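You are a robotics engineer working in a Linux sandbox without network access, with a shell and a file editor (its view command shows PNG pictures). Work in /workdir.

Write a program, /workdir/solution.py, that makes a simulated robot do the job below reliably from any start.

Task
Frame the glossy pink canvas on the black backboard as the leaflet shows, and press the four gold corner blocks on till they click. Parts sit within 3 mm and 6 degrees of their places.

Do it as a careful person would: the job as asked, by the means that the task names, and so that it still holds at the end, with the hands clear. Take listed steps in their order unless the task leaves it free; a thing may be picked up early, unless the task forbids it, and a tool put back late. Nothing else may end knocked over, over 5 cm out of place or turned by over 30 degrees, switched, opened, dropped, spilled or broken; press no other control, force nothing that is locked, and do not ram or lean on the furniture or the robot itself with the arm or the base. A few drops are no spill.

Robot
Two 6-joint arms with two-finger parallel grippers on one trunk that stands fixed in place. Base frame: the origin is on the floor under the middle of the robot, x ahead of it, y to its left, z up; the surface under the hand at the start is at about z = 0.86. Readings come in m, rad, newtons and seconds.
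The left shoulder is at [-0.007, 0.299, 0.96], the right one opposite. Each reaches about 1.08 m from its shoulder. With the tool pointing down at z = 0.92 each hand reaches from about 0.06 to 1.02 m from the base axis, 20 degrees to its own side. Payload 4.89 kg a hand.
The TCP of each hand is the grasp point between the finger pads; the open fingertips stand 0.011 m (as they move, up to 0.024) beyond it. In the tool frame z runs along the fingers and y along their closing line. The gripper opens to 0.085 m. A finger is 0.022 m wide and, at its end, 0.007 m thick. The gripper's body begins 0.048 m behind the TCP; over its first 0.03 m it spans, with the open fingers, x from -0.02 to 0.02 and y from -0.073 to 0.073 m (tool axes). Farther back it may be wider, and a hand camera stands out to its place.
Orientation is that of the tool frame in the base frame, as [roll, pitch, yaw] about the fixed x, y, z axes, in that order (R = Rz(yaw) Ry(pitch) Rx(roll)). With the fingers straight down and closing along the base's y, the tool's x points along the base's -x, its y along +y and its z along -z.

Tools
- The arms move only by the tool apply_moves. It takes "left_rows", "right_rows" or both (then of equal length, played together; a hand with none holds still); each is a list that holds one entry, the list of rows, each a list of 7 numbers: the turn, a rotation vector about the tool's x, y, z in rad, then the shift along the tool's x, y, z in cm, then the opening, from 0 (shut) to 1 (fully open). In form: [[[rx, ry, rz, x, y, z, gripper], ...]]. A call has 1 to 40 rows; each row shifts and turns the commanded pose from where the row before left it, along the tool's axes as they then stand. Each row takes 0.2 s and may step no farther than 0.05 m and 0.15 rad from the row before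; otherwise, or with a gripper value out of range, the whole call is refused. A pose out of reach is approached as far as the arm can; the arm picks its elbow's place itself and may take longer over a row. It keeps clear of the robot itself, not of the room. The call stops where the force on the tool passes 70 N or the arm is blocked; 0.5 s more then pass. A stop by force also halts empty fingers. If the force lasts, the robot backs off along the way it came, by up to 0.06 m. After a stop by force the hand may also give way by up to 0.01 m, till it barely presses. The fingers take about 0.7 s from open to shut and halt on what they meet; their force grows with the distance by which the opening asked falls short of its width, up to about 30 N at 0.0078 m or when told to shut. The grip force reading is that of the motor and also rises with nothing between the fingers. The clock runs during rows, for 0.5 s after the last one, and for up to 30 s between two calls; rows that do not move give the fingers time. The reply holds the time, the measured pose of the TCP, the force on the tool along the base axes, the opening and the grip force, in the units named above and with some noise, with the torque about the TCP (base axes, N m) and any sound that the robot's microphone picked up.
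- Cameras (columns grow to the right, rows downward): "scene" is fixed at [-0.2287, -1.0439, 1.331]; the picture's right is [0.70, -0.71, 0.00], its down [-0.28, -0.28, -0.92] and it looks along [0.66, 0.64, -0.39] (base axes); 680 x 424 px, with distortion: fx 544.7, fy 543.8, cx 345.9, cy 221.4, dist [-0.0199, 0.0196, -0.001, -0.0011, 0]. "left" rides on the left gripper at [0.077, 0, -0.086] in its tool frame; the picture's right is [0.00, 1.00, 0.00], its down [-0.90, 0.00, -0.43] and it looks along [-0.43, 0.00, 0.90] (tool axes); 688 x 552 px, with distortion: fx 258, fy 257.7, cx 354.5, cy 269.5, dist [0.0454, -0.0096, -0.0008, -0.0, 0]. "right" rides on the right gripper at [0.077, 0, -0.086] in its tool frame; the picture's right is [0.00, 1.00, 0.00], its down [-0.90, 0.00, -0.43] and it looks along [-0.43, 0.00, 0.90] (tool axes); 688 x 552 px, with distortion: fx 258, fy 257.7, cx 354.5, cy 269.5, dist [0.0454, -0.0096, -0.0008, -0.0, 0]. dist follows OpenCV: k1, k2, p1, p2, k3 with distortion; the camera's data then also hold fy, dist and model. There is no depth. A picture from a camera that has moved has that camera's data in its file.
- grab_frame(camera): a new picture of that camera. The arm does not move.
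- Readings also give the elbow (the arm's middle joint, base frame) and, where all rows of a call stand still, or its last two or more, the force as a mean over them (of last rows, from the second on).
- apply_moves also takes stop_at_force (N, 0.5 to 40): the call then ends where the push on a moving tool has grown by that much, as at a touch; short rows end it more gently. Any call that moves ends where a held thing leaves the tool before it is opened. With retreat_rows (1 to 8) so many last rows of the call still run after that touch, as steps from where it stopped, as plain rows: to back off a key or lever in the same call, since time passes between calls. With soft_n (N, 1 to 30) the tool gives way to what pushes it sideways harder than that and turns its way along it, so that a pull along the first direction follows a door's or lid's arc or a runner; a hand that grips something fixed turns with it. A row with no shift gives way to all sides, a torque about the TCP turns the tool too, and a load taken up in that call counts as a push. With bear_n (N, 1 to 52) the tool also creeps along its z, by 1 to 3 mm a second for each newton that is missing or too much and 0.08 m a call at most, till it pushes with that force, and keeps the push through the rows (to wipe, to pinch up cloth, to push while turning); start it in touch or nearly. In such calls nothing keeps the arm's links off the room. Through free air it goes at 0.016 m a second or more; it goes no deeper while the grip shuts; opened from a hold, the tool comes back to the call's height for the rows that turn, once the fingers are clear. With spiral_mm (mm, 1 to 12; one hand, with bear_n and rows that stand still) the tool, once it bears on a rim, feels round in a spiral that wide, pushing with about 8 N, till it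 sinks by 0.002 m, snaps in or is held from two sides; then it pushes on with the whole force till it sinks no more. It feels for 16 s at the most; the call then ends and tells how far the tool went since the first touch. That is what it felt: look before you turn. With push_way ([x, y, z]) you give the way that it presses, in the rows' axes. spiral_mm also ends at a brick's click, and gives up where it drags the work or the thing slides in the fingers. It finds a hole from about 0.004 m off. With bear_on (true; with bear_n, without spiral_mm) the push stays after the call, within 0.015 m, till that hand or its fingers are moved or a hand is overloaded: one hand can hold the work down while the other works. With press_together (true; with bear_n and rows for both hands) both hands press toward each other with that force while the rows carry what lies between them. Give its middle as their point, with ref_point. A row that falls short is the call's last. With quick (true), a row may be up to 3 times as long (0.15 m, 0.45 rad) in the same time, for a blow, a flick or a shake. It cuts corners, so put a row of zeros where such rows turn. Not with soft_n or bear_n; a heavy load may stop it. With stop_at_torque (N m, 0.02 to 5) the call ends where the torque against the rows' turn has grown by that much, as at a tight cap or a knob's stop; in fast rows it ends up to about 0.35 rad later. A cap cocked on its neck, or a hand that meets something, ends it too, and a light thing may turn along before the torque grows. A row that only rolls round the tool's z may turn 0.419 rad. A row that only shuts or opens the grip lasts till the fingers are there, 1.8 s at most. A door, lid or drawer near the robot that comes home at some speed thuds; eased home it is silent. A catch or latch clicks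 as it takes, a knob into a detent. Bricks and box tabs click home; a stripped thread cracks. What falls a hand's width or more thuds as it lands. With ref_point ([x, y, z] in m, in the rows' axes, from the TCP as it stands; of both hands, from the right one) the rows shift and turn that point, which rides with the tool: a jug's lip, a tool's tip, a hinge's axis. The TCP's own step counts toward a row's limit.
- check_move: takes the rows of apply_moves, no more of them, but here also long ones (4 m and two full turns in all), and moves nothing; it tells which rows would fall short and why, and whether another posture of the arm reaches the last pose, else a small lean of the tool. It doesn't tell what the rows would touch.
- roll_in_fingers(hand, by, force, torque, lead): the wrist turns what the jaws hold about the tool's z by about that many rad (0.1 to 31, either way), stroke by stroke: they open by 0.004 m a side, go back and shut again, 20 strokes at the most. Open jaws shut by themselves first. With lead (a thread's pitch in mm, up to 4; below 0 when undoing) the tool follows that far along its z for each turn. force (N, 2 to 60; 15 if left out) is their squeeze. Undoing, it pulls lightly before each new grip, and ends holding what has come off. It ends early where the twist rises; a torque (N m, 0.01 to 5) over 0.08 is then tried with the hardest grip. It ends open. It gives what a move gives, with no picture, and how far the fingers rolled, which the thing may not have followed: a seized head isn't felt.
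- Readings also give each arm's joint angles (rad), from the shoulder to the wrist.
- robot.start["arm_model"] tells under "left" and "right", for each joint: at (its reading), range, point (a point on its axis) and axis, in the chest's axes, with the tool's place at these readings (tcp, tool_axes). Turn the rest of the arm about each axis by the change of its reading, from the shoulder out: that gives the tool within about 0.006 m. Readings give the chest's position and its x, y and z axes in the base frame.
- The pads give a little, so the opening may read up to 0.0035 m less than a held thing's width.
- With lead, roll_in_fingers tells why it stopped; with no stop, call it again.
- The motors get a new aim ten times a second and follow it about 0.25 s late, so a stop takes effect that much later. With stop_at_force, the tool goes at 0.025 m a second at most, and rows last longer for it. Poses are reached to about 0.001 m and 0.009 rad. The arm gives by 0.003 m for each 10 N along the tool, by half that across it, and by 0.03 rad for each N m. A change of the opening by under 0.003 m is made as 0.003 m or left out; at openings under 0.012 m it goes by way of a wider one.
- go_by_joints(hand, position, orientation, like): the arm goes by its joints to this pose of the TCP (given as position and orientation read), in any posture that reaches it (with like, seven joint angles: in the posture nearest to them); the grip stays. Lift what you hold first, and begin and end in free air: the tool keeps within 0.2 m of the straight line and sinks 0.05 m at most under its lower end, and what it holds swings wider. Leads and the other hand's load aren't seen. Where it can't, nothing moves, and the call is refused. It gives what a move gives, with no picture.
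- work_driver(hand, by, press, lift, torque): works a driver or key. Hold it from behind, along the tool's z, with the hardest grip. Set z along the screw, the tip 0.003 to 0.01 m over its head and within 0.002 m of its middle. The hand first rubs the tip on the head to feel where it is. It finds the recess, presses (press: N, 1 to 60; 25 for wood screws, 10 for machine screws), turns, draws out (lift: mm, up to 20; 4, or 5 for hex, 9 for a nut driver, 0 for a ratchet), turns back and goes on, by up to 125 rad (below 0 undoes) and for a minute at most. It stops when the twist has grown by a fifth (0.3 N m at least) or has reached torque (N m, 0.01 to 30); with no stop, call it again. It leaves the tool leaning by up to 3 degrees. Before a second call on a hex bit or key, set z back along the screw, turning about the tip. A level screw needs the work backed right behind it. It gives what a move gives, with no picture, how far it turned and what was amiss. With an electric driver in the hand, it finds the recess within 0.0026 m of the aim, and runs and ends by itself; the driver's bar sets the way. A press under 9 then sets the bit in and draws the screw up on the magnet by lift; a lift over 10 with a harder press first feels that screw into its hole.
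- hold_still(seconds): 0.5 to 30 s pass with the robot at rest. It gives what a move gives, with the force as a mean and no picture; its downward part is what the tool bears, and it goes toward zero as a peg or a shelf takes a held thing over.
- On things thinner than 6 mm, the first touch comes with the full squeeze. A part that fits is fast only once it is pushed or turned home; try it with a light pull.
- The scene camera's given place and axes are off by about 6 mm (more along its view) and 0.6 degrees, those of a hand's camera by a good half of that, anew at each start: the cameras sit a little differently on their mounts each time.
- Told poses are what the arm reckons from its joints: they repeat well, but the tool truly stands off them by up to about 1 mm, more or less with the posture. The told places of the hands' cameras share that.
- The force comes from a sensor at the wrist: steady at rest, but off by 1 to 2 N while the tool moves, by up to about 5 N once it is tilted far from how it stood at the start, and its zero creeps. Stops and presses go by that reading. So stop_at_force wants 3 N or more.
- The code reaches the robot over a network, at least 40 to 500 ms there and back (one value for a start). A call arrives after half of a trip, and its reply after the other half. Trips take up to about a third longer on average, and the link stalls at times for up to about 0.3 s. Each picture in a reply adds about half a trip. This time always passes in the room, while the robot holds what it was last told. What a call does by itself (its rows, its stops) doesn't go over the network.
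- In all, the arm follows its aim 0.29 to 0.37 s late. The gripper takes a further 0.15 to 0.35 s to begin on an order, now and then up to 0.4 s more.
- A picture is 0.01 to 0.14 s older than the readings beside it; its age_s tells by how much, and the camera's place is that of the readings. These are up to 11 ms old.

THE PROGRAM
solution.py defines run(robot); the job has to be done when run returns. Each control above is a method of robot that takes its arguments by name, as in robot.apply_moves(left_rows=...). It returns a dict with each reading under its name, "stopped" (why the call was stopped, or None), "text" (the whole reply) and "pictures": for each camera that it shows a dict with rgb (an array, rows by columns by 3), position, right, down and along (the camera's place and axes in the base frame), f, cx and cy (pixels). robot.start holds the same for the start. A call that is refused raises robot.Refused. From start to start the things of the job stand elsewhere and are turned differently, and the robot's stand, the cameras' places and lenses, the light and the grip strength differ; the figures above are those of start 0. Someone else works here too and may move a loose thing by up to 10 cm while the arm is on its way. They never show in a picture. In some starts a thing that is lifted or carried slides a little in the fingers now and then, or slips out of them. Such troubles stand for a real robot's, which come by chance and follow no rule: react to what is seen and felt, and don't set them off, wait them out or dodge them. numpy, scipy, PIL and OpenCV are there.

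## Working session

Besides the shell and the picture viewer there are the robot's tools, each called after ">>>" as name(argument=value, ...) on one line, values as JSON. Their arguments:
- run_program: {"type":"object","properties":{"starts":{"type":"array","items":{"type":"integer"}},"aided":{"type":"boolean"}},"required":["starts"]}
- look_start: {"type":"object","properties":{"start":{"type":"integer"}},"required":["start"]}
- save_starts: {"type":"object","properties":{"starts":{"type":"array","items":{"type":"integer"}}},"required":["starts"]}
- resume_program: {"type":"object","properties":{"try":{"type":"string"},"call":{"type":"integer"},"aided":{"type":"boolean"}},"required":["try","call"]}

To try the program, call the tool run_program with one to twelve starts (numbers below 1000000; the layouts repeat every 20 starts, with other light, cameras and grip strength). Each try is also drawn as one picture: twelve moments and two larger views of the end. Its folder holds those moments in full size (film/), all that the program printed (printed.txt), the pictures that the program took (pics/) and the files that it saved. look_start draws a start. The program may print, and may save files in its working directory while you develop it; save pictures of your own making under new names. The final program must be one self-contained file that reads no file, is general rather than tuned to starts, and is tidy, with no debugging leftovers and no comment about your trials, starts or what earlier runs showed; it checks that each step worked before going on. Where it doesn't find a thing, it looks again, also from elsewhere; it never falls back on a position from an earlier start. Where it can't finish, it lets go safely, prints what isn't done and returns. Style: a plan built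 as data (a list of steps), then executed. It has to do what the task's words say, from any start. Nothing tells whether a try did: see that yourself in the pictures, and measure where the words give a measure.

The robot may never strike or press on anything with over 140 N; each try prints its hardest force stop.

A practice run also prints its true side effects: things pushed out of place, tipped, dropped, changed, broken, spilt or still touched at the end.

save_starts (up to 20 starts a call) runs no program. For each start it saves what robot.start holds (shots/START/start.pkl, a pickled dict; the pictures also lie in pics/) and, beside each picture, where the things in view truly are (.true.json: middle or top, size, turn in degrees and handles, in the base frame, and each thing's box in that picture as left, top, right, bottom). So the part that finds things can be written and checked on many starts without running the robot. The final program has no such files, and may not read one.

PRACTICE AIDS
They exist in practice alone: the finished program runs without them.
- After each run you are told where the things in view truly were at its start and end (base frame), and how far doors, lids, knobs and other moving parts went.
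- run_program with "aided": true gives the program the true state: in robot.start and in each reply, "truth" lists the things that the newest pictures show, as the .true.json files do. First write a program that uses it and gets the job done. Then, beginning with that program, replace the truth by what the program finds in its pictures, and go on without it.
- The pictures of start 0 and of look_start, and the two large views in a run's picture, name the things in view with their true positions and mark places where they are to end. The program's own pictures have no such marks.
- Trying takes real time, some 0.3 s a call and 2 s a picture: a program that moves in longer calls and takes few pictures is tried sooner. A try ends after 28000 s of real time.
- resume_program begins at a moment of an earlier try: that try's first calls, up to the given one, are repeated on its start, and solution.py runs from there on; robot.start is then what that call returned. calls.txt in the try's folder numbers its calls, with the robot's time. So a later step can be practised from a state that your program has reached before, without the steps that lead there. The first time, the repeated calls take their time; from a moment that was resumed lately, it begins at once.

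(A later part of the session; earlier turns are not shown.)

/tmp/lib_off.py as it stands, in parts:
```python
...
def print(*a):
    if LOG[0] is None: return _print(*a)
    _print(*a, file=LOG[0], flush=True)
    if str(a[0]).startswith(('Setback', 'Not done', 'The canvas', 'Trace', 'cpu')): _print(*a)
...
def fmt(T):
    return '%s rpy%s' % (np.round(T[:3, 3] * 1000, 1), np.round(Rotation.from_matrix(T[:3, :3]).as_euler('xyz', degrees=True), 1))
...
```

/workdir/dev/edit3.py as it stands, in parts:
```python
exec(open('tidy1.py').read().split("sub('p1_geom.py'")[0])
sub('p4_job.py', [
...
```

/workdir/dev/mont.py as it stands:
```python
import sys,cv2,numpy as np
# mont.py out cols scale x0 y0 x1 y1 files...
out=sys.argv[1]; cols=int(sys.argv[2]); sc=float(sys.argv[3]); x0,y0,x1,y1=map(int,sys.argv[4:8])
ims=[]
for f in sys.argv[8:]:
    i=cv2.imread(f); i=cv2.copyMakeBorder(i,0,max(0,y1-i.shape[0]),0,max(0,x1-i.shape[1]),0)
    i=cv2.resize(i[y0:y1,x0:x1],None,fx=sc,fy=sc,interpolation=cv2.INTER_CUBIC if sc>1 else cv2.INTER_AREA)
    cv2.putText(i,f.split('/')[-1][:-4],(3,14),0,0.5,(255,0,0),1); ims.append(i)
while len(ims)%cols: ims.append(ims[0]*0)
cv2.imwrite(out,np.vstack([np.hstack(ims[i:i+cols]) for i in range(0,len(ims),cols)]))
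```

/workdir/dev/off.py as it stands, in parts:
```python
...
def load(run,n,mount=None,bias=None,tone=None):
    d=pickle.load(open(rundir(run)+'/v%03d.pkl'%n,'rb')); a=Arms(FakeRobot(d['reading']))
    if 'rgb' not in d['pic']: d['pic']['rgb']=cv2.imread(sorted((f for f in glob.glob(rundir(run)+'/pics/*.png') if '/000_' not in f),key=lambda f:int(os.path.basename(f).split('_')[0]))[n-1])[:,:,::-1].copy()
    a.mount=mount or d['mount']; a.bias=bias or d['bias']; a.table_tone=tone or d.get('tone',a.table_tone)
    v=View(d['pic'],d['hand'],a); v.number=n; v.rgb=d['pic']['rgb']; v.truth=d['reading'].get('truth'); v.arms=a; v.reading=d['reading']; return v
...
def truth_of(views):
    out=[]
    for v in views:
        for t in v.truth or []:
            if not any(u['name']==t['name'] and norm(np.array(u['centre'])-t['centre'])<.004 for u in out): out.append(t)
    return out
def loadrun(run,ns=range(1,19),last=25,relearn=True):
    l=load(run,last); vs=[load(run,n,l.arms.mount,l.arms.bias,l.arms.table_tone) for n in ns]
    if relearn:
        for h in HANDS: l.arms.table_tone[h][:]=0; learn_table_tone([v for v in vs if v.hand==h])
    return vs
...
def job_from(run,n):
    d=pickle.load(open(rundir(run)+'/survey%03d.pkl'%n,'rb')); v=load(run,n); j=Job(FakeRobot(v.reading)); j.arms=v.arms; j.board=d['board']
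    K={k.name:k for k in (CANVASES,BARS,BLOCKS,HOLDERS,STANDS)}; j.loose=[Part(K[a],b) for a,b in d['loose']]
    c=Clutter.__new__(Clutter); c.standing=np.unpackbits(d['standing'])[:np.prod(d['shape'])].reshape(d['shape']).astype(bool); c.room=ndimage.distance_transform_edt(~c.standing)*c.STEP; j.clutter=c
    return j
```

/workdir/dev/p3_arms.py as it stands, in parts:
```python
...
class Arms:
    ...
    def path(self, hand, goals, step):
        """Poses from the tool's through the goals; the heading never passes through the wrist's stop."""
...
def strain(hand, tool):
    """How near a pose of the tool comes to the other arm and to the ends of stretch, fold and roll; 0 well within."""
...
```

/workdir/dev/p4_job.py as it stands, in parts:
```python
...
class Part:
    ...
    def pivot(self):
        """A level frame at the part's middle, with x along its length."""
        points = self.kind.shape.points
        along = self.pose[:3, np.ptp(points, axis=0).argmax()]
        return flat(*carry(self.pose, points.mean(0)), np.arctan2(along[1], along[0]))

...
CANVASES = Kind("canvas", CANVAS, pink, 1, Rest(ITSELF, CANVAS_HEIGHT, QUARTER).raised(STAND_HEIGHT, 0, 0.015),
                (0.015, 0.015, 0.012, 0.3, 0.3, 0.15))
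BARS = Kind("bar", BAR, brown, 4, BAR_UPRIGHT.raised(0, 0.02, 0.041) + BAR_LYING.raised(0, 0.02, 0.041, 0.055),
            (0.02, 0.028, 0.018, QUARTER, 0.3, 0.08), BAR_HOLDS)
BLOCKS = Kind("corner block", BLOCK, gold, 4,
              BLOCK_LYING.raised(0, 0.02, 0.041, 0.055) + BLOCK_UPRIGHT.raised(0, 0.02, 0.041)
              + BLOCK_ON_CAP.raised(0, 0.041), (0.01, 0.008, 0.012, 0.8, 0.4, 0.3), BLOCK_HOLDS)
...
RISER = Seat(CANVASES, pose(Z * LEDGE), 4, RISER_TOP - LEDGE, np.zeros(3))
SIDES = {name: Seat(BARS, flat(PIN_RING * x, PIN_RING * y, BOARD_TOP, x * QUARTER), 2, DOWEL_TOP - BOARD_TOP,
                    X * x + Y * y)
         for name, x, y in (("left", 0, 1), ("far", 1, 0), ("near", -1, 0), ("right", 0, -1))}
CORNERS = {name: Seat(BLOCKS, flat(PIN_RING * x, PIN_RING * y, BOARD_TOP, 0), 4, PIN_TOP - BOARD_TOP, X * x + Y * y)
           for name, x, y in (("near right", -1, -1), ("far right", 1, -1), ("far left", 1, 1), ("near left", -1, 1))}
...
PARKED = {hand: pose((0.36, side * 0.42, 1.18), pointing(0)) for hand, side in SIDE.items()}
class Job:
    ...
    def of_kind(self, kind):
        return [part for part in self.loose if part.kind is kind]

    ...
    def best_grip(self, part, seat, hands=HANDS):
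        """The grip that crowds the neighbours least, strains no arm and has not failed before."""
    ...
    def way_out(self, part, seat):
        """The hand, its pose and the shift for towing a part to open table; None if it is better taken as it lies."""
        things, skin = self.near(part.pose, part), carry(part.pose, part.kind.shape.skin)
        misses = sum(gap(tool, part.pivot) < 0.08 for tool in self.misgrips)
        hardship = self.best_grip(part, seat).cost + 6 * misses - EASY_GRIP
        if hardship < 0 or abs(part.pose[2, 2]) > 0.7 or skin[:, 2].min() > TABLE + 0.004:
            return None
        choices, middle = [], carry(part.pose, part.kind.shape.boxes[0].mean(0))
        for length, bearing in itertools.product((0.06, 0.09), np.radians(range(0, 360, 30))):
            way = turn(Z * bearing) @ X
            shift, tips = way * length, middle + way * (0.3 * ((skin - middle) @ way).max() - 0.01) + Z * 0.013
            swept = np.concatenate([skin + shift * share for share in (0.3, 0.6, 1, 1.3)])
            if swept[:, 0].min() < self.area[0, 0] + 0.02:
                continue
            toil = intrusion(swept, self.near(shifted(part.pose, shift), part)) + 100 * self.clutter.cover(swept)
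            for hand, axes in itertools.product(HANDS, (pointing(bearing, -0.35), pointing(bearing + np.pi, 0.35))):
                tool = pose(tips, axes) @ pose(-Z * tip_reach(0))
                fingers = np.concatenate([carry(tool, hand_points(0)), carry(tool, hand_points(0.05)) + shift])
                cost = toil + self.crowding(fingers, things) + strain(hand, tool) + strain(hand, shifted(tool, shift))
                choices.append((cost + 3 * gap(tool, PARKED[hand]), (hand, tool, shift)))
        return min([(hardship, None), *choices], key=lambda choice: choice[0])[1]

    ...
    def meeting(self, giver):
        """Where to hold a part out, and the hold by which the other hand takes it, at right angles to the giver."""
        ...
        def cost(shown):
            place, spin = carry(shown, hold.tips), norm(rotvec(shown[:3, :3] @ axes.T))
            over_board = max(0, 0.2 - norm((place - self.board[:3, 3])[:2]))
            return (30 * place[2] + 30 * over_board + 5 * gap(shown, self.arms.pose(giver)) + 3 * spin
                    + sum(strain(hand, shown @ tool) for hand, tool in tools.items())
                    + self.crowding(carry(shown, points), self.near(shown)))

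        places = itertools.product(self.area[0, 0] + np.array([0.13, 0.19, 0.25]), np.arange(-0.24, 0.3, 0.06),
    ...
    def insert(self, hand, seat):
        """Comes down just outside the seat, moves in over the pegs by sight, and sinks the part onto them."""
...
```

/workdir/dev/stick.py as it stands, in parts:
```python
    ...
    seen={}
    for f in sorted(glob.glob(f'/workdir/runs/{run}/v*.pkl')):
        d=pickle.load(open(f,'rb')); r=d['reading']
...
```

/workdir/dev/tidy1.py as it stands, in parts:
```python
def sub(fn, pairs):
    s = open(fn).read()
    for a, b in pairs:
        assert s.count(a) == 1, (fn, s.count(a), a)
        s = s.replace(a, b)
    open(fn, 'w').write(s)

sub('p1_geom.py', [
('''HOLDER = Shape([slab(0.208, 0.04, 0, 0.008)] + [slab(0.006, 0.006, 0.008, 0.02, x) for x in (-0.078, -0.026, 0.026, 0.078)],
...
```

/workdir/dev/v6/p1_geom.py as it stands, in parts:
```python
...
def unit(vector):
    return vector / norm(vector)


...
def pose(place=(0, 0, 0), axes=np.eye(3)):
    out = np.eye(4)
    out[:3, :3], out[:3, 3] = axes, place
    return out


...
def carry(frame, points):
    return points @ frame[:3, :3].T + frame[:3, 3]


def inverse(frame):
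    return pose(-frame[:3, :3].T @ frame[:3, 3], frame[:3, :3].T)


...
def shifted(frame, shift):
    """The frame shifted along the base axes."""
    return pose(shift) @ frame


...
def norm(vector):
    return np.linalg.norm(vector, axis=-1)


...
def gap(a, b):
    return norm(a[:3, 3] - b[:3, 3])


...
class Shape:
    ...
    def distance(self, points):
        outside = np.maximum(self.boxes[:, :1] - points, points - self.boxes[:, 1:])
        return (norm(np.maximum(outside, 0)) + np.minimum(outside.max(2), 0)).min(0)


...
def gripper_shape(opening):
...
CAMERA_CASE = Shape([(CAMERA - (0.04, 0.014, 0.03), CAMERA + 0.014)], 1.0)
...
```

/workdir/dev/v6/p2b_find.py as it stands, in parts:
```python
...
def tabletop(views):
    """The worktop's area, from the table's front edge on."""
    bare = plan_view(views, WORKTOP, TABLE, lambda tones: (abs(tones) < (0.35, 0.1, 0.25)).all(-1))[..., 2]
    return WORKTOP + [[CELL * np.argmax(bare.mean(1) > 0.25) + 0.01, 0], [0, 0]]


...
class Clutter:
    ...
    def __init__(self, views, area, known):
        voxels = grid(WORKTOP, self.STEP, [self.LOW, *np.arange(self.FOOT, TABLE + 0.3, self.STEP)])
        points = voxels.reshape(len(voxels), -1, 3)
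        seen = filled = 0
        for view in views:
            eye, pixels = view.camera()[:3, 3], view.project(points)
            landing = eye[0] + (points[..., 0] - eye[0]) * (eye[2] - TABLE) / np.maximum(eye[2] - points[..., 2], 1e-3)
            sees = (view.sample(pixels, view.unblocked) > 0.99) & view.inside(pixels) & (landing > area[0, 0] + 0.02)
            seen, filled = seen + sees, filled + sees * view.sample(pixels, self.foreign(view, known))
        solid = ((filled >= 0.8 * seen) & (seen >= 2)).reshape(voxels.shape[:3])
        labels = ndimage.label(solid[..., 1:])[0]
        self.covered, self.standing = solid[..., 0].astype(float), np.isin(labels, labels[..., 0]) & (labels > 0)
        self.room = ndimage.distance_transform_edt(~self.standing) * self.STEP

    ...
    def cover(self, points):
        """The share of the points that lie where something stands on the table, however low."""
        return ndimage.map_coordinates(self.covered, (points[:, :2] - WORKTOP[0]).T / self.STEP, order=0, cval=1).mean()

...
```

```bash
cd /workdir/dev; cat > /tmp/cl.py <<'EOF'
import glob, pickle, sys, numpy as np, cv2
sys.path.insert(0,'/workdir'); import solution as S
ims=[]
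for run in sys.argv[1:]:
  for f in sorted(glob.glob(f'/workdir/runs/{run}/survey*.pkl'))[:3]:
    d=pickle.load(open(f,'rb')); st=np.unpackbits(d['standing'])[:np.prod(d['shape'])].reshape(d['shape'])
    h=(st*(np.arange(st.shape[2])*6+45)).max(2)
    im=cv2.applyColorMap(np.clip(h,0,255).astype(np.uint8),cv2.COLORMAP_JET)[::-1,::-1]
    im=cv2.resize(im,None,fx=2.5,fy=2.5,interpolation=0); cv2.putText(im,run+f[-8:-4],(3,14),0,0.5,(255,255,255),1); ims.append(im)
print(S.WORKTOP, ims[0].shape)
while len(ims)%2: ims.append(ims[0]*0)
cv2.imwrite('/tmp/cl.png',np.vstack([np.hstack(ims[i:i+2]) for i in range(0,len(ims),2)]))
EOF
python3 /tmp/cl.py 025_start20 025_start38; cd ../runs/025_start20; ls pics | sed -n '270,274p'; python3 ../../dev/mont.py /tmp/m.png 2 1 0 0 688 552 $(ls pics/*.png | sed -n '135,136p')
```

```text
[[ 0.2  -0.66]
 [ 0.92  0.66]] (300, 550, 3)
421_left.png
424_left.json
424_left.png
428_right.json
428_right.png
```

View /tmp/cl.png

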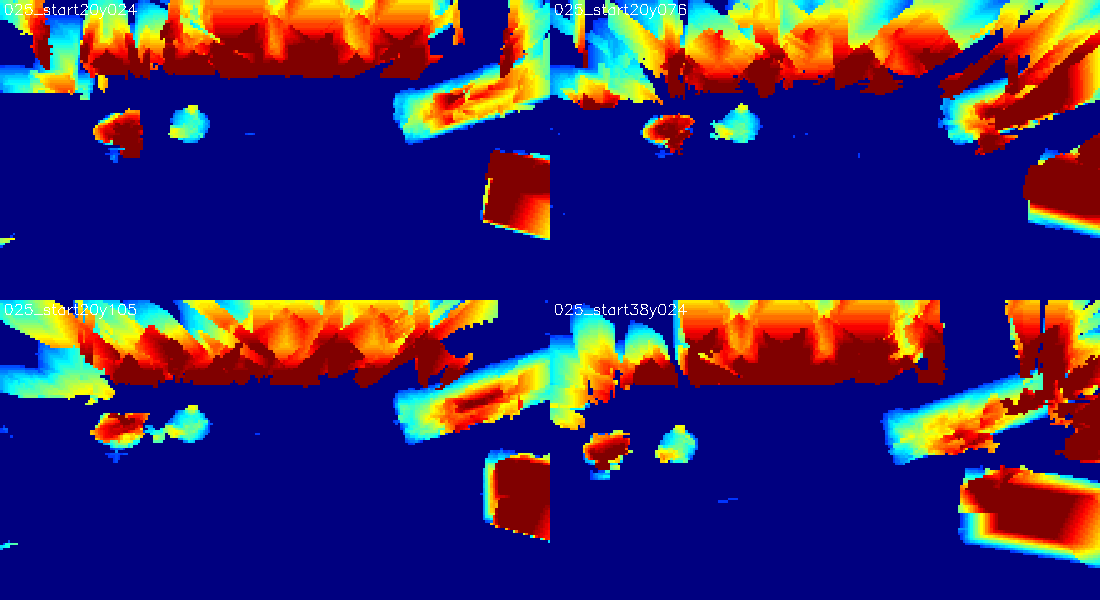

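View /tmp/m.png

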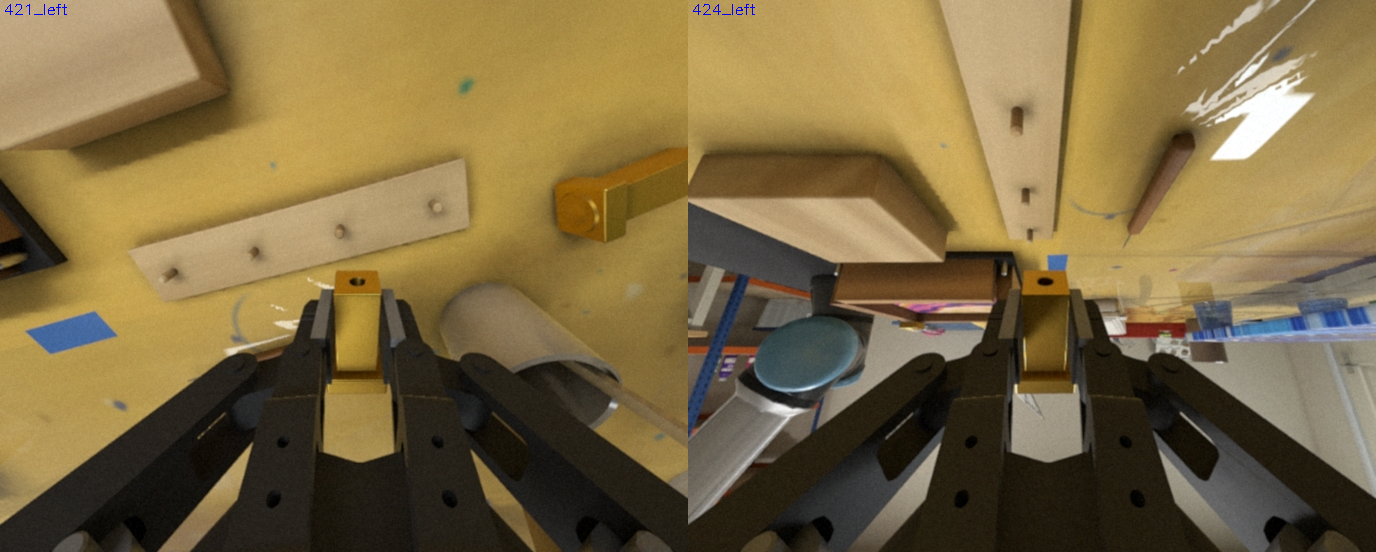

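```bash
cd /workdir/dev; cat off.py t10.py t11.py
```

```text
import os,sys,glob,json,resource
src=''.join(open('/workdir/dev/'+f).read() for f in ('p1_geom.py','p2_vision.py','p2b_find.py','p3_arms.py','hooks.py','p4_job.py',*globals().get('EXTRA',())))
open('/tmp/lib_off.py','w').write(src)
exec(compile(src,'/tmp/lib_off.py','exec'))
class FakeRobot:
    def __init__(s,r): s.start=r
def rundir(run): return sorted(glob.glob(f'/workdir/runs/{run}')+glob.glob(f'/workdir/runs/{run}_*'))[0]
def load(run,n,mount=None,bias=None,tone=None):
    d=pickle.load(open(rundir(run)+'/v%03d.pkl'%n,'rb')); a=Arms(FakeRobot(d['reading']))
    if 'rgb' not in d['pic']: d['pic']['rgb']=cv2.imread(sorted((f for f in glob.glob(rundir(run)+'/pics/*.png') if '/000_' not in f),key=lambda f:int(os.path.basename(f).split('_')[0]))[n-1])[:,:,::-1].copy()
    a.mount=mount or d['mount']; a.bias=bias or d['bias']; a.table_tone=tone or d.get('tone',a.table_tone)
    v=View(d['pic'],d['hand'],a); v.number=n; v.rgb=d['pic']['rgb']; v.truth=d['reading'].get('truth'); v.arms=a; v.reading=d['reading']; return v
def draw(v,items,sc=2,crop=None,others=(),allpts=False):
    im=cv2.resize(v.rgb[:,:,::-1],None,fx=sc,fy=sc,interpolation=cv2.INTER_CUBIC)
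    cols=[(255,0,0),(0,0,255),(0,255,0),(255,0,255),(255,255,0)]
    for k,(s,T) in enumerate(items):
        px=v.project(carry(T,s.points)) if allpts else v.edges(s,T,[*others,*[it for j,it in enumerate(items) if j!=k]])[1]
        for u in px: cv2.circle(im,tuple(int(a) for a in((u+.5)*sc)),1,cols[k%5],-1)
    if crop is not None:
        if len(crop)==3:
            c=v.project(np.array(crop[0])); x0=int(np.clip(c[0]-crop[1]//2,0,688-crop[1])); y0=int(np.clip(c[1]-crop[2]//2,0,552-crop[2])); crop=(x0,y0,x0+crop[1],y0+crop[2])
        im=im[int(crop[1]*sc):int(crop[3]*sc),int(crop[0]*sc):int(crop[2]*sc)]
    return im
def sheet(ims,cols,name='a.jpg'):
    ims=list(ims)
    while len(ims)%cols: ims.append(ims[0]*0)
    cv2.imwrite('/workdir/v/'+name,np.vstack([np.hstack(ims[i:i+cols]) for i in range(0,len(ims),cols)]))
def truth_of(views):
    out=[]
    for v in views:
        for t in v.truth or []:
            if not any(u['name']==t['name'] and norm(np.array(u['centre'])-t['centre'])<.004 for u in out): out.append(t)
    return out
def loadrun(run,ns=range(1,19),last=25,relearn=True):
    l=load(run,last); vs=[load(run,n,l.arms.mount,l.arms.bias,l.arms.table_tone) for n in ns]
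    if relearn:
        for h in HANDS: l.arms.table_tone[h][:]=0; learn_table_tone([v for v in vs if v.hand==h])
    return vs
def mem(): return resource.getrusage(resource.RUSAGE_SELF).ru_maxrss//1024
def P(x,y,z,r,p,yw): return pose(np.array([x,y,z])/1000,Rotation.from_euler('xyz',[r,p,yw],degrees=True).as_matrix())
def job_from(run,n):
    d=pickle.load(open(rundir(run)+'/survey%03d.pkl'%n,'rb')); v=load(run,n); j=Job(FakeRobot(v.reading)); j.arms=v.arms; j.board=d['board']
    K={k.name:k for k in (CANVASES,BARS,BLOCKS,HOLDERS,STANDS)}; j.loose=[Part(K[a],b) for a,b in d['loose']]
    c=Clutter.__new__(Clutter); c.standing=np.unpackbits(d['standing'])[:np.prod(d['shape'])].reshape(d['shape']).astype(bool); c.room=ndimage.distance_transform_edt(~c.standing)*c.STEP; j.clutter=c
    return j
exec(open('/workdir/dev/off.py').read())
def job2(run,a,b,last=None):
    j=job_from(run,b); vs=loadrun(run,range(a,b+1),b,relearn=False); j.area=tabletop(vs); T=truth_of(vs[::-1])
    for seat in (RISER,*SIDES.values(),*CORNERS.values()):
        c=carry(j.board@seat.pose,seat.kind.shape.boxes.reshape(-1,3).mean(0)*0+Z*{'canvas':.009,'bar':.023,'corner block':.0285}[seat.kind.name])
        if any(norm(c-t['centre'])<.005 for t in T): j.filled.append(seat)
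    j.clutter=Clutter(vs,j.area,j.things()); return j
exec(open('t7.py').read().split('def resurvey')[0].split('\n',1)[1])
ims=[]
for run in sys.argv[1:]:
    for k,(a,b) in enumerate(surveys(run)):
        j=job2(run,a,b)
        for p in j.loose:
            if p.kind.holds:
                seat=SIDES['right'] if p.kind is BARS else CORNERS['far left']; t=time.time(); w=j.way_out(p,seat); t=time.time()-t
                c=j.best_grip(p,seat).cost
                if w or c>24: print(run,k,p.kind.name,np.round(p.pivot[:3,3]*1000),'up %.1f'%p.pose[2,2],'cost %.0f'%c,w and (w[0],np.round(w[2]*1000),round(np.degrees(swing_and_heading(w[1])[1]))),'%.1fs'%t)
        if k==2 and '33' in run: break
        if k==0 and '018' in run and '33' not in run: break
    ims.append(cv2.resize(np.uint8(j.clutter.covered*120+j.clutter.standing[...,0]*130)[::-1,::-1],None,fx=3,fy=3,interpolation=cv2.INTER_NEAREST))
sheet(ims[:4],2)
sys_argv=[]
import sys; sys.argv=sys.argv[:1]
exec(open('/workdir/dev/t10.py').read().split('ims=[]')[0])
run='018_start33'
for k in (1,2):
    a,b=surveys(run)[k]; j=job2(run,a,b); part=j.of_kind(BARS)[0]; print(len(j.filled),j.area[0,0])
    things,skin=j.near(part.pose,part),carry(part.pose,BAR.skin); top=part.pivot[:3,3]+Z*(.01+tip_reach(0))
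    for bearing in (150,180,210):
        shift=turn(Z*np.radians(bearing))@X*.06; swept=np.concatenate([skin+shift*s for s in (.3,.6,1,1.3)])
        print(bearing,'%.1f %.1f'%(intrusion(swept,things),100*j.clutter.cover(swept)),[('%.0f %.0f %.0f'%(j.crowding(carry(t,hand_points(0)),things),j.crowding(carry(t,hand_points(.05))+shift,things),strain('right',t))) for t in (pose(top,pointing(yaw_of(part.pivot)+q*QUARTER)) for q in range(4))])
```

```bash
cd /workdir/dev; cat > t12.py <<'EOF'
exec(open('/workdir/dev/off.py').read())
def grown(st, n):
    tall = st.copy(); tall[..., :5] = False
    out = st.copy()
    for k in range(1, n+1): out[..., k:] |= tall[..., :-k]
    return out
for d in sorted(glob.glob('/workdir/runs/018_*')+glob.glob('/workdir/runs/025_*')):
    run=os.path.basename(d); n=int(sorted(glob.glob(d+'/survey*.pkl'))[0][-7:-4]); j=job_from(run,n); line=[]
    for g in (0,9):
        if g: j.clutter.standing=grown(j.clutter.standing,g); j.clutter.room=ndimage.distance_transform_edt(~j.clutter.standing)*.006
        line.append([round(j.best_grip(p, SIDES['right'] if p.kind is BARS else CORNERS['far left']).cost) for p in j.loose if p.kind.holds])
    print(run,*line)
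EOF
python3 t12.py
```

```text
018_start21 [9, 14, 28, 3, 12, 16, 14, 33] [9, 17, 33, 3, 12, 16, 14, 34]
018_start23 [8, 3, 3, 2, 15, 13, 13, 13] [9, 4, 3, 2, 15, 13, 13, 13]
018_start24 [2, 2, 36, 2, 12, 14, 13, 12] [2, 2, 38, 2, 12, 14, 13, 12]
018_start26 [2, 2, 14, 2, 12, 13, 14, 24] [2, 2, 16, 2, 12, 13, 14, 25]
018_start27 [4, 2, 4, 16, 19, 13, 13, 12] [4, 2, 4, 24, 19, 13, 13, 12]
018_start28 [8, 6, 29, 5, 23, 19, 13, 17] [13, 10, 34, 5, 23, 19, 13, 21]
018_start29 [2, 3, 2, 2, 12, 13, 17, 13] [2, 3, 5, 2, 12, 13, 17, 13]
018_start31 [2, 2, 2, 30, 14, 14, 12, 12] [2, 2, 2, 41, 14, 14, 12, 12]
018_start33 [2, 22, 2, 3, 13, 13, 13, 12] [2, 28, 2, 3, 13, 13, 13, 12]
018_start37 [2, 2, 6, 2, 13, 12, 13, 12] [2, 2, 9, 2, 13, 12, 13, 12]
025_start20 [5, 13, 5, 2, 13, 15, 12, 14] [5, 14, 5, 2, 13, 15, 12, 14]
025_start22 [2, 15, 3, 2, 13, 16, 12, 12] [2, 21, 3, 2, 13, 16, 12, 12]
025_start25 [2, 2, 2, 9, 12, 14, 13, 16] [2, 2, 2, 13, 12, 14, 13, 16]
025_start30 [2, 2, 2, 7, 12, 13, 12, 12] [2, 2, 2, 10, 12, 13, 12, 12]
025_start32 [2, 30, 2, 2, 12, 12, 13, 13] [2, 35, 2, 2, 12, 12, 13, 13]
025_start34 [2, 2, 2, 12, 15, 12, 13, 14] [2, 2, 2, 19, 15, 12, 13, 14]
025_start35 [2, 3, 11, 3, 12, 13, 12, 13] [2, 3, 15, 3, 12, 13, 12, 13]
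025_start36 [2, 2, 13, 3, 12, 13, 17, 13] [2, 2, 17, 3, 12, 13, 17, 13]
025_start38 [2, 2, 2, 19, 12, 14, 13, 16] [2, 2, 2, 26, 12, 14, 13, 16]
025_start39 [5, 6, 4, 2, 13, 12, 12, 13] [5, 6, 6, 2, 13, 12, 12, 13]
```

```bash
cd /workdir/dev; awk '/look 104/{s=1} s{print} /look 107/{exit}' ../runs/025_start38/log.txt | grep -v genexpr | cut -c1-170; cat > t12.py <<'EOF'
exec(open('/workdir/dev/off.py').read())
def grown(st, n):
    tall = st.copy(); tall[..., :5] = False
    out = st.copy()
    for k in range(1, n+1): out[..., k:] |= tall[..., :-k]
    return out
for d in sorted(glob.glob('/workdir/runs/018_*')+glob.glob('/workdir/runs/025_*')):
    run=os.path.basename(d); n=int(sorted(glob.glob(d+'/survey*.pkl'))[0][-7:-4]); j=job_from(run,n); line=[]
    for g in (0,9):
        if g: j.clutter.standing=grown(j.clutter.standing,g); j.clutter.room=ndimage.distance_transform_edt(~j.clutter.standing)*.006
        line.append([j.best_grip(p, SIDES['right'] if p.kind is BARS else CORNERS['far left']) for p in j.loose if p.kind.holds])
    for k,(a,b) in enumerate(zip(*line)):
        if np.abs(a.tool-b.tool).max()>1e-6: print(run,k,'%.0f %.0f'%(a.cost,b.cost),fmt(a.tool),a.spare,fmt(b.tool),b.spare)
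EOF
python3 t12.py
```

```text
   look 104 left call 355
  L regard corner block [104] 0.87 n45 [483.7 216.9 940.9] rpy[ -0.4  51.4 -90.5] moved 1.1 0.4 err [-0.3 -0.4  0.7] T 89.0 52
   t557 c359 r [ 484.9   85.2 1045.8] e[ 1.3  0.6 -0.6] F[2.4, -0.4, -0.8] op 46.0
   t558 c360 r [ 482.8  135.1 1005.7] e[-0.9 -0.3 -0.2] F[2.5, -0.7, -0.6] op 46.0
   look 105 right call 361
   look 106 left call 362
  L regard corner block [106, 105] 0.79 n129 [483.6 216.9 940.9] rpy[ -0.2  51.7 -89.9] moved 0.3 0.4 err [-0.3 -0.5  0.5] T 90.0 52
  L hand_over corner block [105] 0.79 n83 [484.8 218.5 939.4] rpy[ -0.6  52.  -90.4] moved 2.5 0.4 err [ 1.   1.1 -1. ] T 90.0 52
   t562 c363 r [485.9 164.1 981.5] e[ 0.8  0.1 -0.6] F[2.5, -0.7, -0.9] op 46.0 stop_at_force
   t564 c364 r [485.9 164.3 982.3] e[0.  0.2 0.8] F[2.2, 0.3, 0.1] op 30.0
   t566 c365 l [483.1 224.5 960.2] e[-0.2  0.1  1. ] F[-0.4, 0.2, 0.5] op 42.4
   t567 c366 l [ 482.9  278.8 1004.1] e[-0.5 -0.1 -0.2] F[-1.0, 0.1, 0.2] op 42.4
   t572 c368 l [ 359.9  420.2 1179.6] e[-0.1  0.2 -0.4] F[0.2, -0.8, 0.0] op 42.4
>> insert right [-91.   91.    8.5] rpy[0. 0. 0.] t572 call 368
   t575 c370 r [ 290.8  109.4 1005.1] e[-0.3 -0.1 -0.5] F[0.9, -0.2, -0.5] op 30.0
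   look 107 right call 371
018_start21 7 33 34 [686.9  24.3 893.5] rpy[-164.1  -17.1 -163.1] 0.016 [691.7  25.8 893. ] rpy[-164.1  -17.1 -163.1] 0.016
018_start26 7 24 25 [741.6 109.1 892.5] rpy[161.2   5.4 176.9] 0.016 [746.6 108.9 892. ] rpy[161.2   5.4 176.9] 0.016
018_start27 3 16 24 [ 481.2 -290.8  919.5] rpy[-171.4   11.3  174.1] 0.007 [ 441.9 -286.8  920.4] rpy[-171.4   22.8  174.1] 0.011
018_start28 0 8 13 [ 432.3 -147.3  919.8] rpy[179.9 -11.5 178.3] 0.016 [ 419.3 -146.9  919.8] rpy[179.9 -11.5 178.3] 0.016
018_start28 1 6 10 [ 445.2 -203.7  918.3] rpy[-179.7   -0.2 -168.4] 0.016 [ 433.4 -206.1  918.4] rpy[-179.7   -0.2 -168.4] 0.016
018_start28 2 29 34 [ 410.3 -274.3  919.5] rpy[171.5  11.5  12.1] 0.016 [ 408.8 -271.   919.6] rpy[-163.   -22.9 -167.9] 0.016
018_start28 7 17 21 [637.2 235.  901.6] rpy[ 173.9    8.  -157.9] 0.011 [623.8 229.6 899.1] rpy[ 174.    19.4 -157.4] 0.016
018_start29 2 2 5 [ 429.9 -339.6  918. ] rpy[ 179.7   -0.1 -179.4] 0.016 [ 425.1 -339.6  919.7] rpy[ 179.7   11.4 -179.4] 0.016
018_start33 1 22 28 [ 533.1 -336.1  916.5] rpy[162.7   0.1  94.7] 0.011 [ 534.4 -352.6  918.2] rpy[162.7 -11.4  94.7] 0.011
018_start37 2 6 9 [ 394.5 -296.5  919.2] rpy[-179.5   11.4  172.6] 0.016 [ 380.1 -291.   919. ] rpy[-170.9   11.4  172.6] 0.016
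025_start20 7 14 14 [545.1 120.1 899.7] rpy[179.1   7.8 164.5] 0.016 [540.3 121.4 900. ] rpy[179.1   7.8 164.5] 0.016
025_start25 3 9 13 [ 489.5 -250.1  917.9] rpy[-171.3   -0.2 -175. ] 0.011 [ 445.7 -257.5  920.8] rpy[-179.9   22.8 -175. ] 0.016
025_start30 3 7 10 [ 439.8 -252.   917.2] rpy[-171.1   -0.   168.7] 0.016 [ 400.2 -247.7  919.2] rpy[-179.7   11.5  168.8] 0.016
025_start32 1 30 35 [ 446.1 -413.   918.2] rpy[-163.1   11.5  175.8] 0.011 [ 441.8 -412.7  919.1] rpy[-163.1   23.   175.7] 0.011
025_start34 3 12 19 [ 362.4 -291.2  919.9] rpy[-171.3   11.5  175.5] 0.011 [ 342.4 -289.6  919.9] rpy[-171.3   11.5  175.5] 0.011
025_start35 2 11 15 [ 442.7 -351.   919.3] rpy[-171.5   11.8  166.1] 0.016 [ 423.3 -346.2  919.2] rpy[-171.5   11.8  166.1] 0.016
025_start36 2 13 17 [ 478.2 -307.6  919.1] rpy[-171.2   11.3 -170. ] 0.011 [ 458.5 -311.1  919.1] rpy[-171.2   11.3 -170. ] 0.016
025_start38 3 19 26 [ 340.4 -297.5  917.4] rpy[-171.4   -0.2  179.9] 0.007 [ 335.9 -294.   918.4] rpy[-162.8   11.3  179.9] 0.011
025_start39 2 4 6 [ 449.6 -341.2  917.5] rpy[-179.9   -0.1 -172.4] 0.016 [ 449.1 -337.7  917.2] rpy[-171.3   -0.1 -172.4] 0.016
```

```bash
cd /workdir/dev; cat > t13.py <<'EOF'
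exec(open('/workdir/dev/off.py').read())
import re as _re
W=float(sys.argv[1]); R=float(sys.argv[2])
base=Job.crowding
for d in sorted(glob.glob('/workdir/runs/018_*')+glob.glob('/workdir/runs/025_*')):
    run=os.path.basename(d); n=int(sorted(glob.glob(d+'/survey*.pkl'))[0][-7:-4]); j=job_from(run,n); vs=loadrun(run,range(1,19),n,relearn=False); j.area=tabletop(vs)
    j.filled=[RISER,*SIDES.values()]; j.loose=[p for p in j.loose if p.kind not in (BARS,CANVASES)]
    T=truth_of(vs); pot=[t for t in T if t['name']=='stick pot']; st=[t for t in T if t['name']=='stir stick']
    if run.endswith('21'): print(pot,st)
    if not pot: continue
    pc=np.array(pot[0]['centre']); pts=[]
    for s in st:
        c=np.array(s['centre']); out=(c-pc)*(1,1,0); way=unit(unit(out)*np.sin(np.radians(s.get('tilt',15)))+Z*np.cos(np.radians(s.get('tilt',15))))
        pts+= [c+way*k for k in np.linspace(0,max(s['size'])/2,8)]
    pts=np.array(pts); line=[]
    for p in j.of_kind(BLOCKS):
        g=j.best_grip(p,CORNERS['far left']); j.held={g.hand:(p,inverse(g.tool)@p.pose)}
        lifted=shifted(g.tool,Z*.042); j.arms.pose=lambda h: lifted if h==g.hand else PARKED[h]; j.arms.opening=lambda h: .02
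        res=[]
        for w in (0,W):
            j.crowding=lambda points,things: base(j,points,things)+w*max(0,R-j.clutter.distance(points).min())
            shown,hold=j.meeting(g.hand); tools=[shown@inverse(j.held[g.hand][1]),shown@hold.tool]
            dist=min(min(gripper_shape(.045).distance(carry(inverse(t),pts)).min(),CAMERA_CASE.distance(carry(inverse(t),pts)).min()) for t in tools)
            c=carry(shown,hold.tips); res.append('%s b%.0f s%.0f'%(np.round(c*100).astype(int),norm((c-j.board[:3,3])[:2])*100,dist*1000))
        del j.crowding; j.held={}
        if res[0]!=res[1] or dist<.03: print(run[4:],*res,sep=' | ')
EOF
python3 t13.py 60 0.08
```

```text
[{'name': 'stick pot', 'centre': [0.665, 0.35, 0.895], 'size': [0.068, 0.066, 0.07], 'yaw': 90.0, 'tilt': 0, 'foot_top_z': [0.86, 0.93]}] [{'name': 'stir stick', 'centre': [0.648, 0.327, 0.937], 'size': [0.016, 0.003, 0.15], 'yaw': -35.0, 'tilt': 14, 'foot_top_z': [0.864, 1.01]}, {'name': 'stir stick', 'centre': [0.654, 0.376, 0.937], 'size': [0.016, 0.003, 0.15], 'yaw': -157.0, 'tilt': 13, 'foot_top_z': [0.864, 1.011]}, {'name': 'stir stick', 'centre': [0.693, 0.347, 0.937], 'size': [0.016, 0.003, 0.15], 'yaw': 82.0, 'tilt': 14, 'foot_top_z': [0.864, 1.011]}]Traceback (most recent call last):
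  File "/workdir/dev/t13.py", line 26, in <module>
    if res[0]!=res[1] or dist<.03: print(run[4:],*res,sep=' | ')
                                   ~~~~~^^^^^^^^^^^^^^^^^^^^^^^^
TypeError: print() got an unexpected keyword argument 'sep'
```

```bash
cd /workdir/dev; sed -i "s/print(run\[4:\],\*res,sep=' | ')/print(run[4:],' | '.join(res))/; /endswith('21')/d" t13.py; python3 t13.py 60 0.08
```

```text
start21 [46 24 97] b25 s110 | [46 30 97] b31 s115
start21 [46 24 97] b25 s110 | [46 30 97] b31 s120
start23 [46 12 97] b27 s111 | [46 24 97] b39 s116
start23 [58  0 97] b19 s51 | [ 46   6 100] b21 s125
start23 [58  6 97] b24 s22 | [46 24 97] b39 s110
start23 [58  0 97] b19 s51 | [ 46   6 100] b21 s125
start24 [53  0 97] b19 s52 | [41  6 97] b21 s120
start24 [53  0 97] b19 s52 | [41  6 97] b21 s120
start26 [63  0 97] b20 s52 | [51  6 97] b21 s120
start26 [63  0 97] b20 s52 | [51  6 97] b21 s120
start26 [63  0 97] b20 s41 | [51  6 97] b21 s113
start27 [52 30 97] b31 s59 | [46 30 97] b30 s116
start27 [58 18 97] b23 s38 | [58  6 97] b15 s117
start27 [58 18 97] b23 s23 | [58  6 97] b15 s88
start27 [46 30 97] b30 s119 | [ 46  30 100] b30 s123
start28 [47 30 97] b29 s55 | [41 30 97] b29 s112
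start28 [47 30 97] b29 s57 | [41 30 97] b29 s114
start28 [47 24 97] b24 s50 | [41 30 97] b29 s117
start28 [47 24 97] b24 s50 | [41 30 97] b29 s116
start29 [57 12 97] b20 s48 | [45 18 97] b22 s126
start29 [57 12 97] b20 s43 | [45 18 97] b22 s120
start29 [57 12 97] b20 s32 | [45 18 97] b22 s120
start31 [62 12 97] b20 s60 | [56 12 97] b19 s115
start31 [62 12 97] b20 s60 | [56 18 97] b25 s110
start31 [56 30 97] b37 s121 | [56 24 97] b31 s114
start31 [56 30 97] b37 s121 | [56 24 97] b31 s114
start33 [41  6 97] b20 s130 | [ 41   6 100] b20 s141
start33 [47 12 97] b24 s50 | [41 30 97] b42 s116
start33 [53 12 97] b23 s-8 | [41 30 97] b42 s116
start33 [41 18 97] b31 s112 | [41 30 97] b42 s116
start37 [53 18 97] b22 s21 | [53 12 97] b17 s52
start37 [41 30 97] b31 s117 | [ 41  30 100] b31 s121
start37 [47 30 97] b31 s60 | [47 18 97] b20 s57
start37 [41 30 97] b31 s117 | [ 41  30 100] b31 s121
start20 [53  0 97] b21 s52 | [41  6 97] b22 s120
start20 [47 24 97] b41 s61 | [41 24 97] b40 s120
start20 [53  6 97] b26 s-8 | [41  6 97] b22 s112
start22 [58  6 97] b21 s44 | [58  0 97] b16 s89
start22 [58  6 97] b21 s28 | [46 30 97] b41 s118
start22 [52 30 97] b41 s57 | [46 30 97] b41 s116
start22 [46 24 97] b35 s120 | [46 30 97] b41 s116
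start25 [63 18 97] b19 s47 | [51 30 97] b25 s112
start25 [63 18 97] b19 s47 | [51 30 97] b25 s112
start25 [57 24 97] b20 s54 | [51 30 97] b25 s112
start30 [53 24 97] b23 s14 | [47 24 97] b20 s54
start30 [53 24 97] b23 s14 | [47 24 97] b20 s54
start30 [47 30 97] b25 s52 | [41 30 97] b24 s112
start32 [46 24 97] b34 s122 | [46 30 97] b40 s118
start32 [52 30 97] b40 s59 | [46 30 97] b40 s118
start32 [58  6 97] b19 s46 | [52  6 97] b16 s83
start32 [52 12 97] b22 s52 | [46 30 97] b40 s118
start34 [36 30 97] b29 s115 | [ 36  30 100] b29 s122
start34 [42 24 97] b24 s52 | [36 30 97] b29 s119
start34 [42 24 97] b24 s53 | [36 30 97] b29 s119
start35 [53 12 97] b21 s43 | [47 18 97] b24 s60
start35 [47 24 97] b30 s61 | [41 24 97] b29 s118
start35 [53 12 97] b21 s27 | [41 18 97] b23 s114
start36 [63 18 97] b24 s38 | [57 18 97] b21 s73
start36 [63 18 97] b24 s21 | [57 18 97] b21 s56
start36 [63 18 97] b24 s25 | [57 18 97] b21 s59
start38 [42 30 97] b30 s60 | [36 30 97] b29 s117
start38 [48 18 97] b20 s21 | [36 30 97] b29 s117
start38 [48 18 97] b20 s21 | [36 30 97] b29 s117
start39 [58 12 97] b21 s41 | [58  0 97] b14 s124
start39 [52 30 97] b35 s63 | [46 30 97] b34 s123
start39 [46 24 97] b28 s116 | [46 30 97] b34 s123
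start39 [58 12 97] b21 s29 | [46 30 97] b34 s122
```

```bash
cd /workdir/dev; sed -i 's/30 \* over_board/60 * over_board/' p4_job.py; python3 t13.py 100 0.065 > /tmp/o.txt; cut -d'|' -f2 /tmp/o.txt | awk '{print $(NF-1), $NF}' | sort | awk '{printf "%s/%s ", $1, $2}'; echo; grep -c "100\]" /tmp/o.txt
```

```text
b20/s141 b20/s54 b20/s54 b20/s55 b20/s57 b20/s67 b20/s88 b21/s113 b21/s120 b21/s120 b21/s120 b21/s120 b21/s39 b21/s50 b21/s56 b21/s59 b21/s73 b22/s112 b22/s120 b22/s72 b23/s60 b23/s71 b24/s112 b24/s54 b25/s110 b25/s110 b25/s112 b25/s112 b25/s112 b28/s115 b29/s112 b29/s114 b29/s116 b29/s117 b29/s117 b29/s117 b29/s117 b29/s118 b29/s119 b29/s119 b30/s116 b31/s114 b31/s114 b31/s120 b31/s121 b31/s121 b31/s121 b31/s122 b33/s114 b33/s115 b33/s115 b33/s120 b34/s123 b40/s118 b40/s118 b40/s118 b40/s120 b41/s116 b41/s116 b42/s116 b42/s116 b42/s116 
11
```

```bash
cd /workdir/dev; cat > /tmp/ed.py <<'EOF'
exec(open('tidy1.py').read().split("sub('p1_geom.py'")[0])
sub('p4_job.py', [
('''            over_board = max(0, 0.2 - norm((place - self.board[:3, 3])[:2]))
            return (30 * place[2] + 60 * over_board + 5 * gap(shown, self.arms.pose(giver)) + 3 * spin
                    + sum(strain(hand, shown @ tool) for hand, tool in tools.items())
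''','''            over_board = max(0, 0.2 - norm((place - self.board[:3, 3])[:2]))
            by_clutter = max(0, 0.065 - self.clutter.distance(carry(shown, points)).min())
            return (30 * place[2] + 60 * over_board + 100 * by_clutter + 5 * gap(shown, self.arms.pose(giver))
                    + 3 * spin + sum(strain(hand, shown @ tool) for hand, tool in tools.items())
'''),
])
EOF
python3 /tmp/ed.py; awk '/^>> tow/{s=1} /^>> pick/{s=0} s{print}' ../runs/025_start20/log.txt | grep -v genexpr | cut -c1-200
```

```text
>> tow [538.  349.3 871. ] rpy[ -42.1   79.4 -103.6] left   t751 call 459
   t784 c461 l [516.8 329.9 984.3] e[-0.7  0.5 -0.3] F[-1.5, 0.4, 0.4] op 0.0
   look 163 left call 462
  L located corner block [163] 0.74 n145 [540.  351.6 868.7] rpy[-21.7  81.7 -84.7] moved 3.7 4.2 err [ 0.8  0.4 -0.5] T 28.0 84
   t786 c463 l [533.3 330.7 941.7] e[-0.6 -0.4  0.2] F[-1.7, 0.7, 0.2] op 0.0
   t790 c464 l [546.1 330.8 910. ] e[-3.2 -0.3 10.7] F[-0.9, 0.3, 1.1] op 0.0 stop_at_force stopped in row 15
   t792 c465 l [546.  330.9 909.8] e[-0.1  0.1 -0.2] F[-2.1, 0.6, 7.5] op 0.0 bear_n
   t796 c466 l [492.8 331.2 890.2] e[  6.8   0.3 -19.6] F[-1.4, 0.6, 0.7] op 0.0 bear_n stop_at_force
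   t798 c467 l [475.7 331.6 936.7] e[-0.   0.3 -0.5] F[-1.2, 0.2, -0.7] op 0.0
>> tow [530.5 356.7 870. ] rpy[-12.7  83.5 -86.3] left   t837 call 501
   t858 c503 l [519.6 303.6 982.8] e[ 0.6 -0.1 -0.3] F[-1.3, -0.4, 0.8] op 0.0
   look 183 left call 504
  L located corner block [183] 0.67 n143 [530.1 357.6 870.2] rpy[-13.4  82.7 -86. ] moved 0.9 1.3 err [-0.3 -0.4  0.8] T 107.0 84
   t860 c505 l [527.1 318.8 941.4] e[ 0.1  0.7 -0.1] F[-1.2, -0.2, 0.8] op 0.0
   t863 c506 l [532.7 329.1 911.1] e[-2.  -2.4 11.9] F[-1.0, -0.5, 1.9] op 0.0 stop_at_force stopped in row 14
   t866 c507 l [532.8 329.1 911. ] e[ 0.1  0.  -0.1] F[-2.7, -0.3, 7.9] op 0.0 bear_n
   t871 c508 l [489.3 252.5 910.8] e[ 1.5  1.3 -0.2] F[0.4, 4.7, 14.7] op 0.0 bear_n stop_at_force
   t873 c509 l [479.  236.9 952.1] e[-1.2 -0.6 -5.5] F[-1.2, -0.6, 0.2] op 0.0
```

```bash
cd /workdir/dev; cat > /tmp/ed.py <<'EOF'
exec(open('tidy1.py').read().split("sub('p1_geom.py'")[0])
sub('p4_job.py', [
('''+ 100 * self.clutter.cover(swept)
''','''+ 100 * self.clutter.cover(swept)
            toil += 4 * (part.kind is BLOCKS) * abs(way @ part.pivot[:3, 1])
'''),
])
EOF
python3 /tmp/ed.py; ./build.sh hooks.py p4_job.py hooks2.py hooks3.py
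```

```text
(no output)
```

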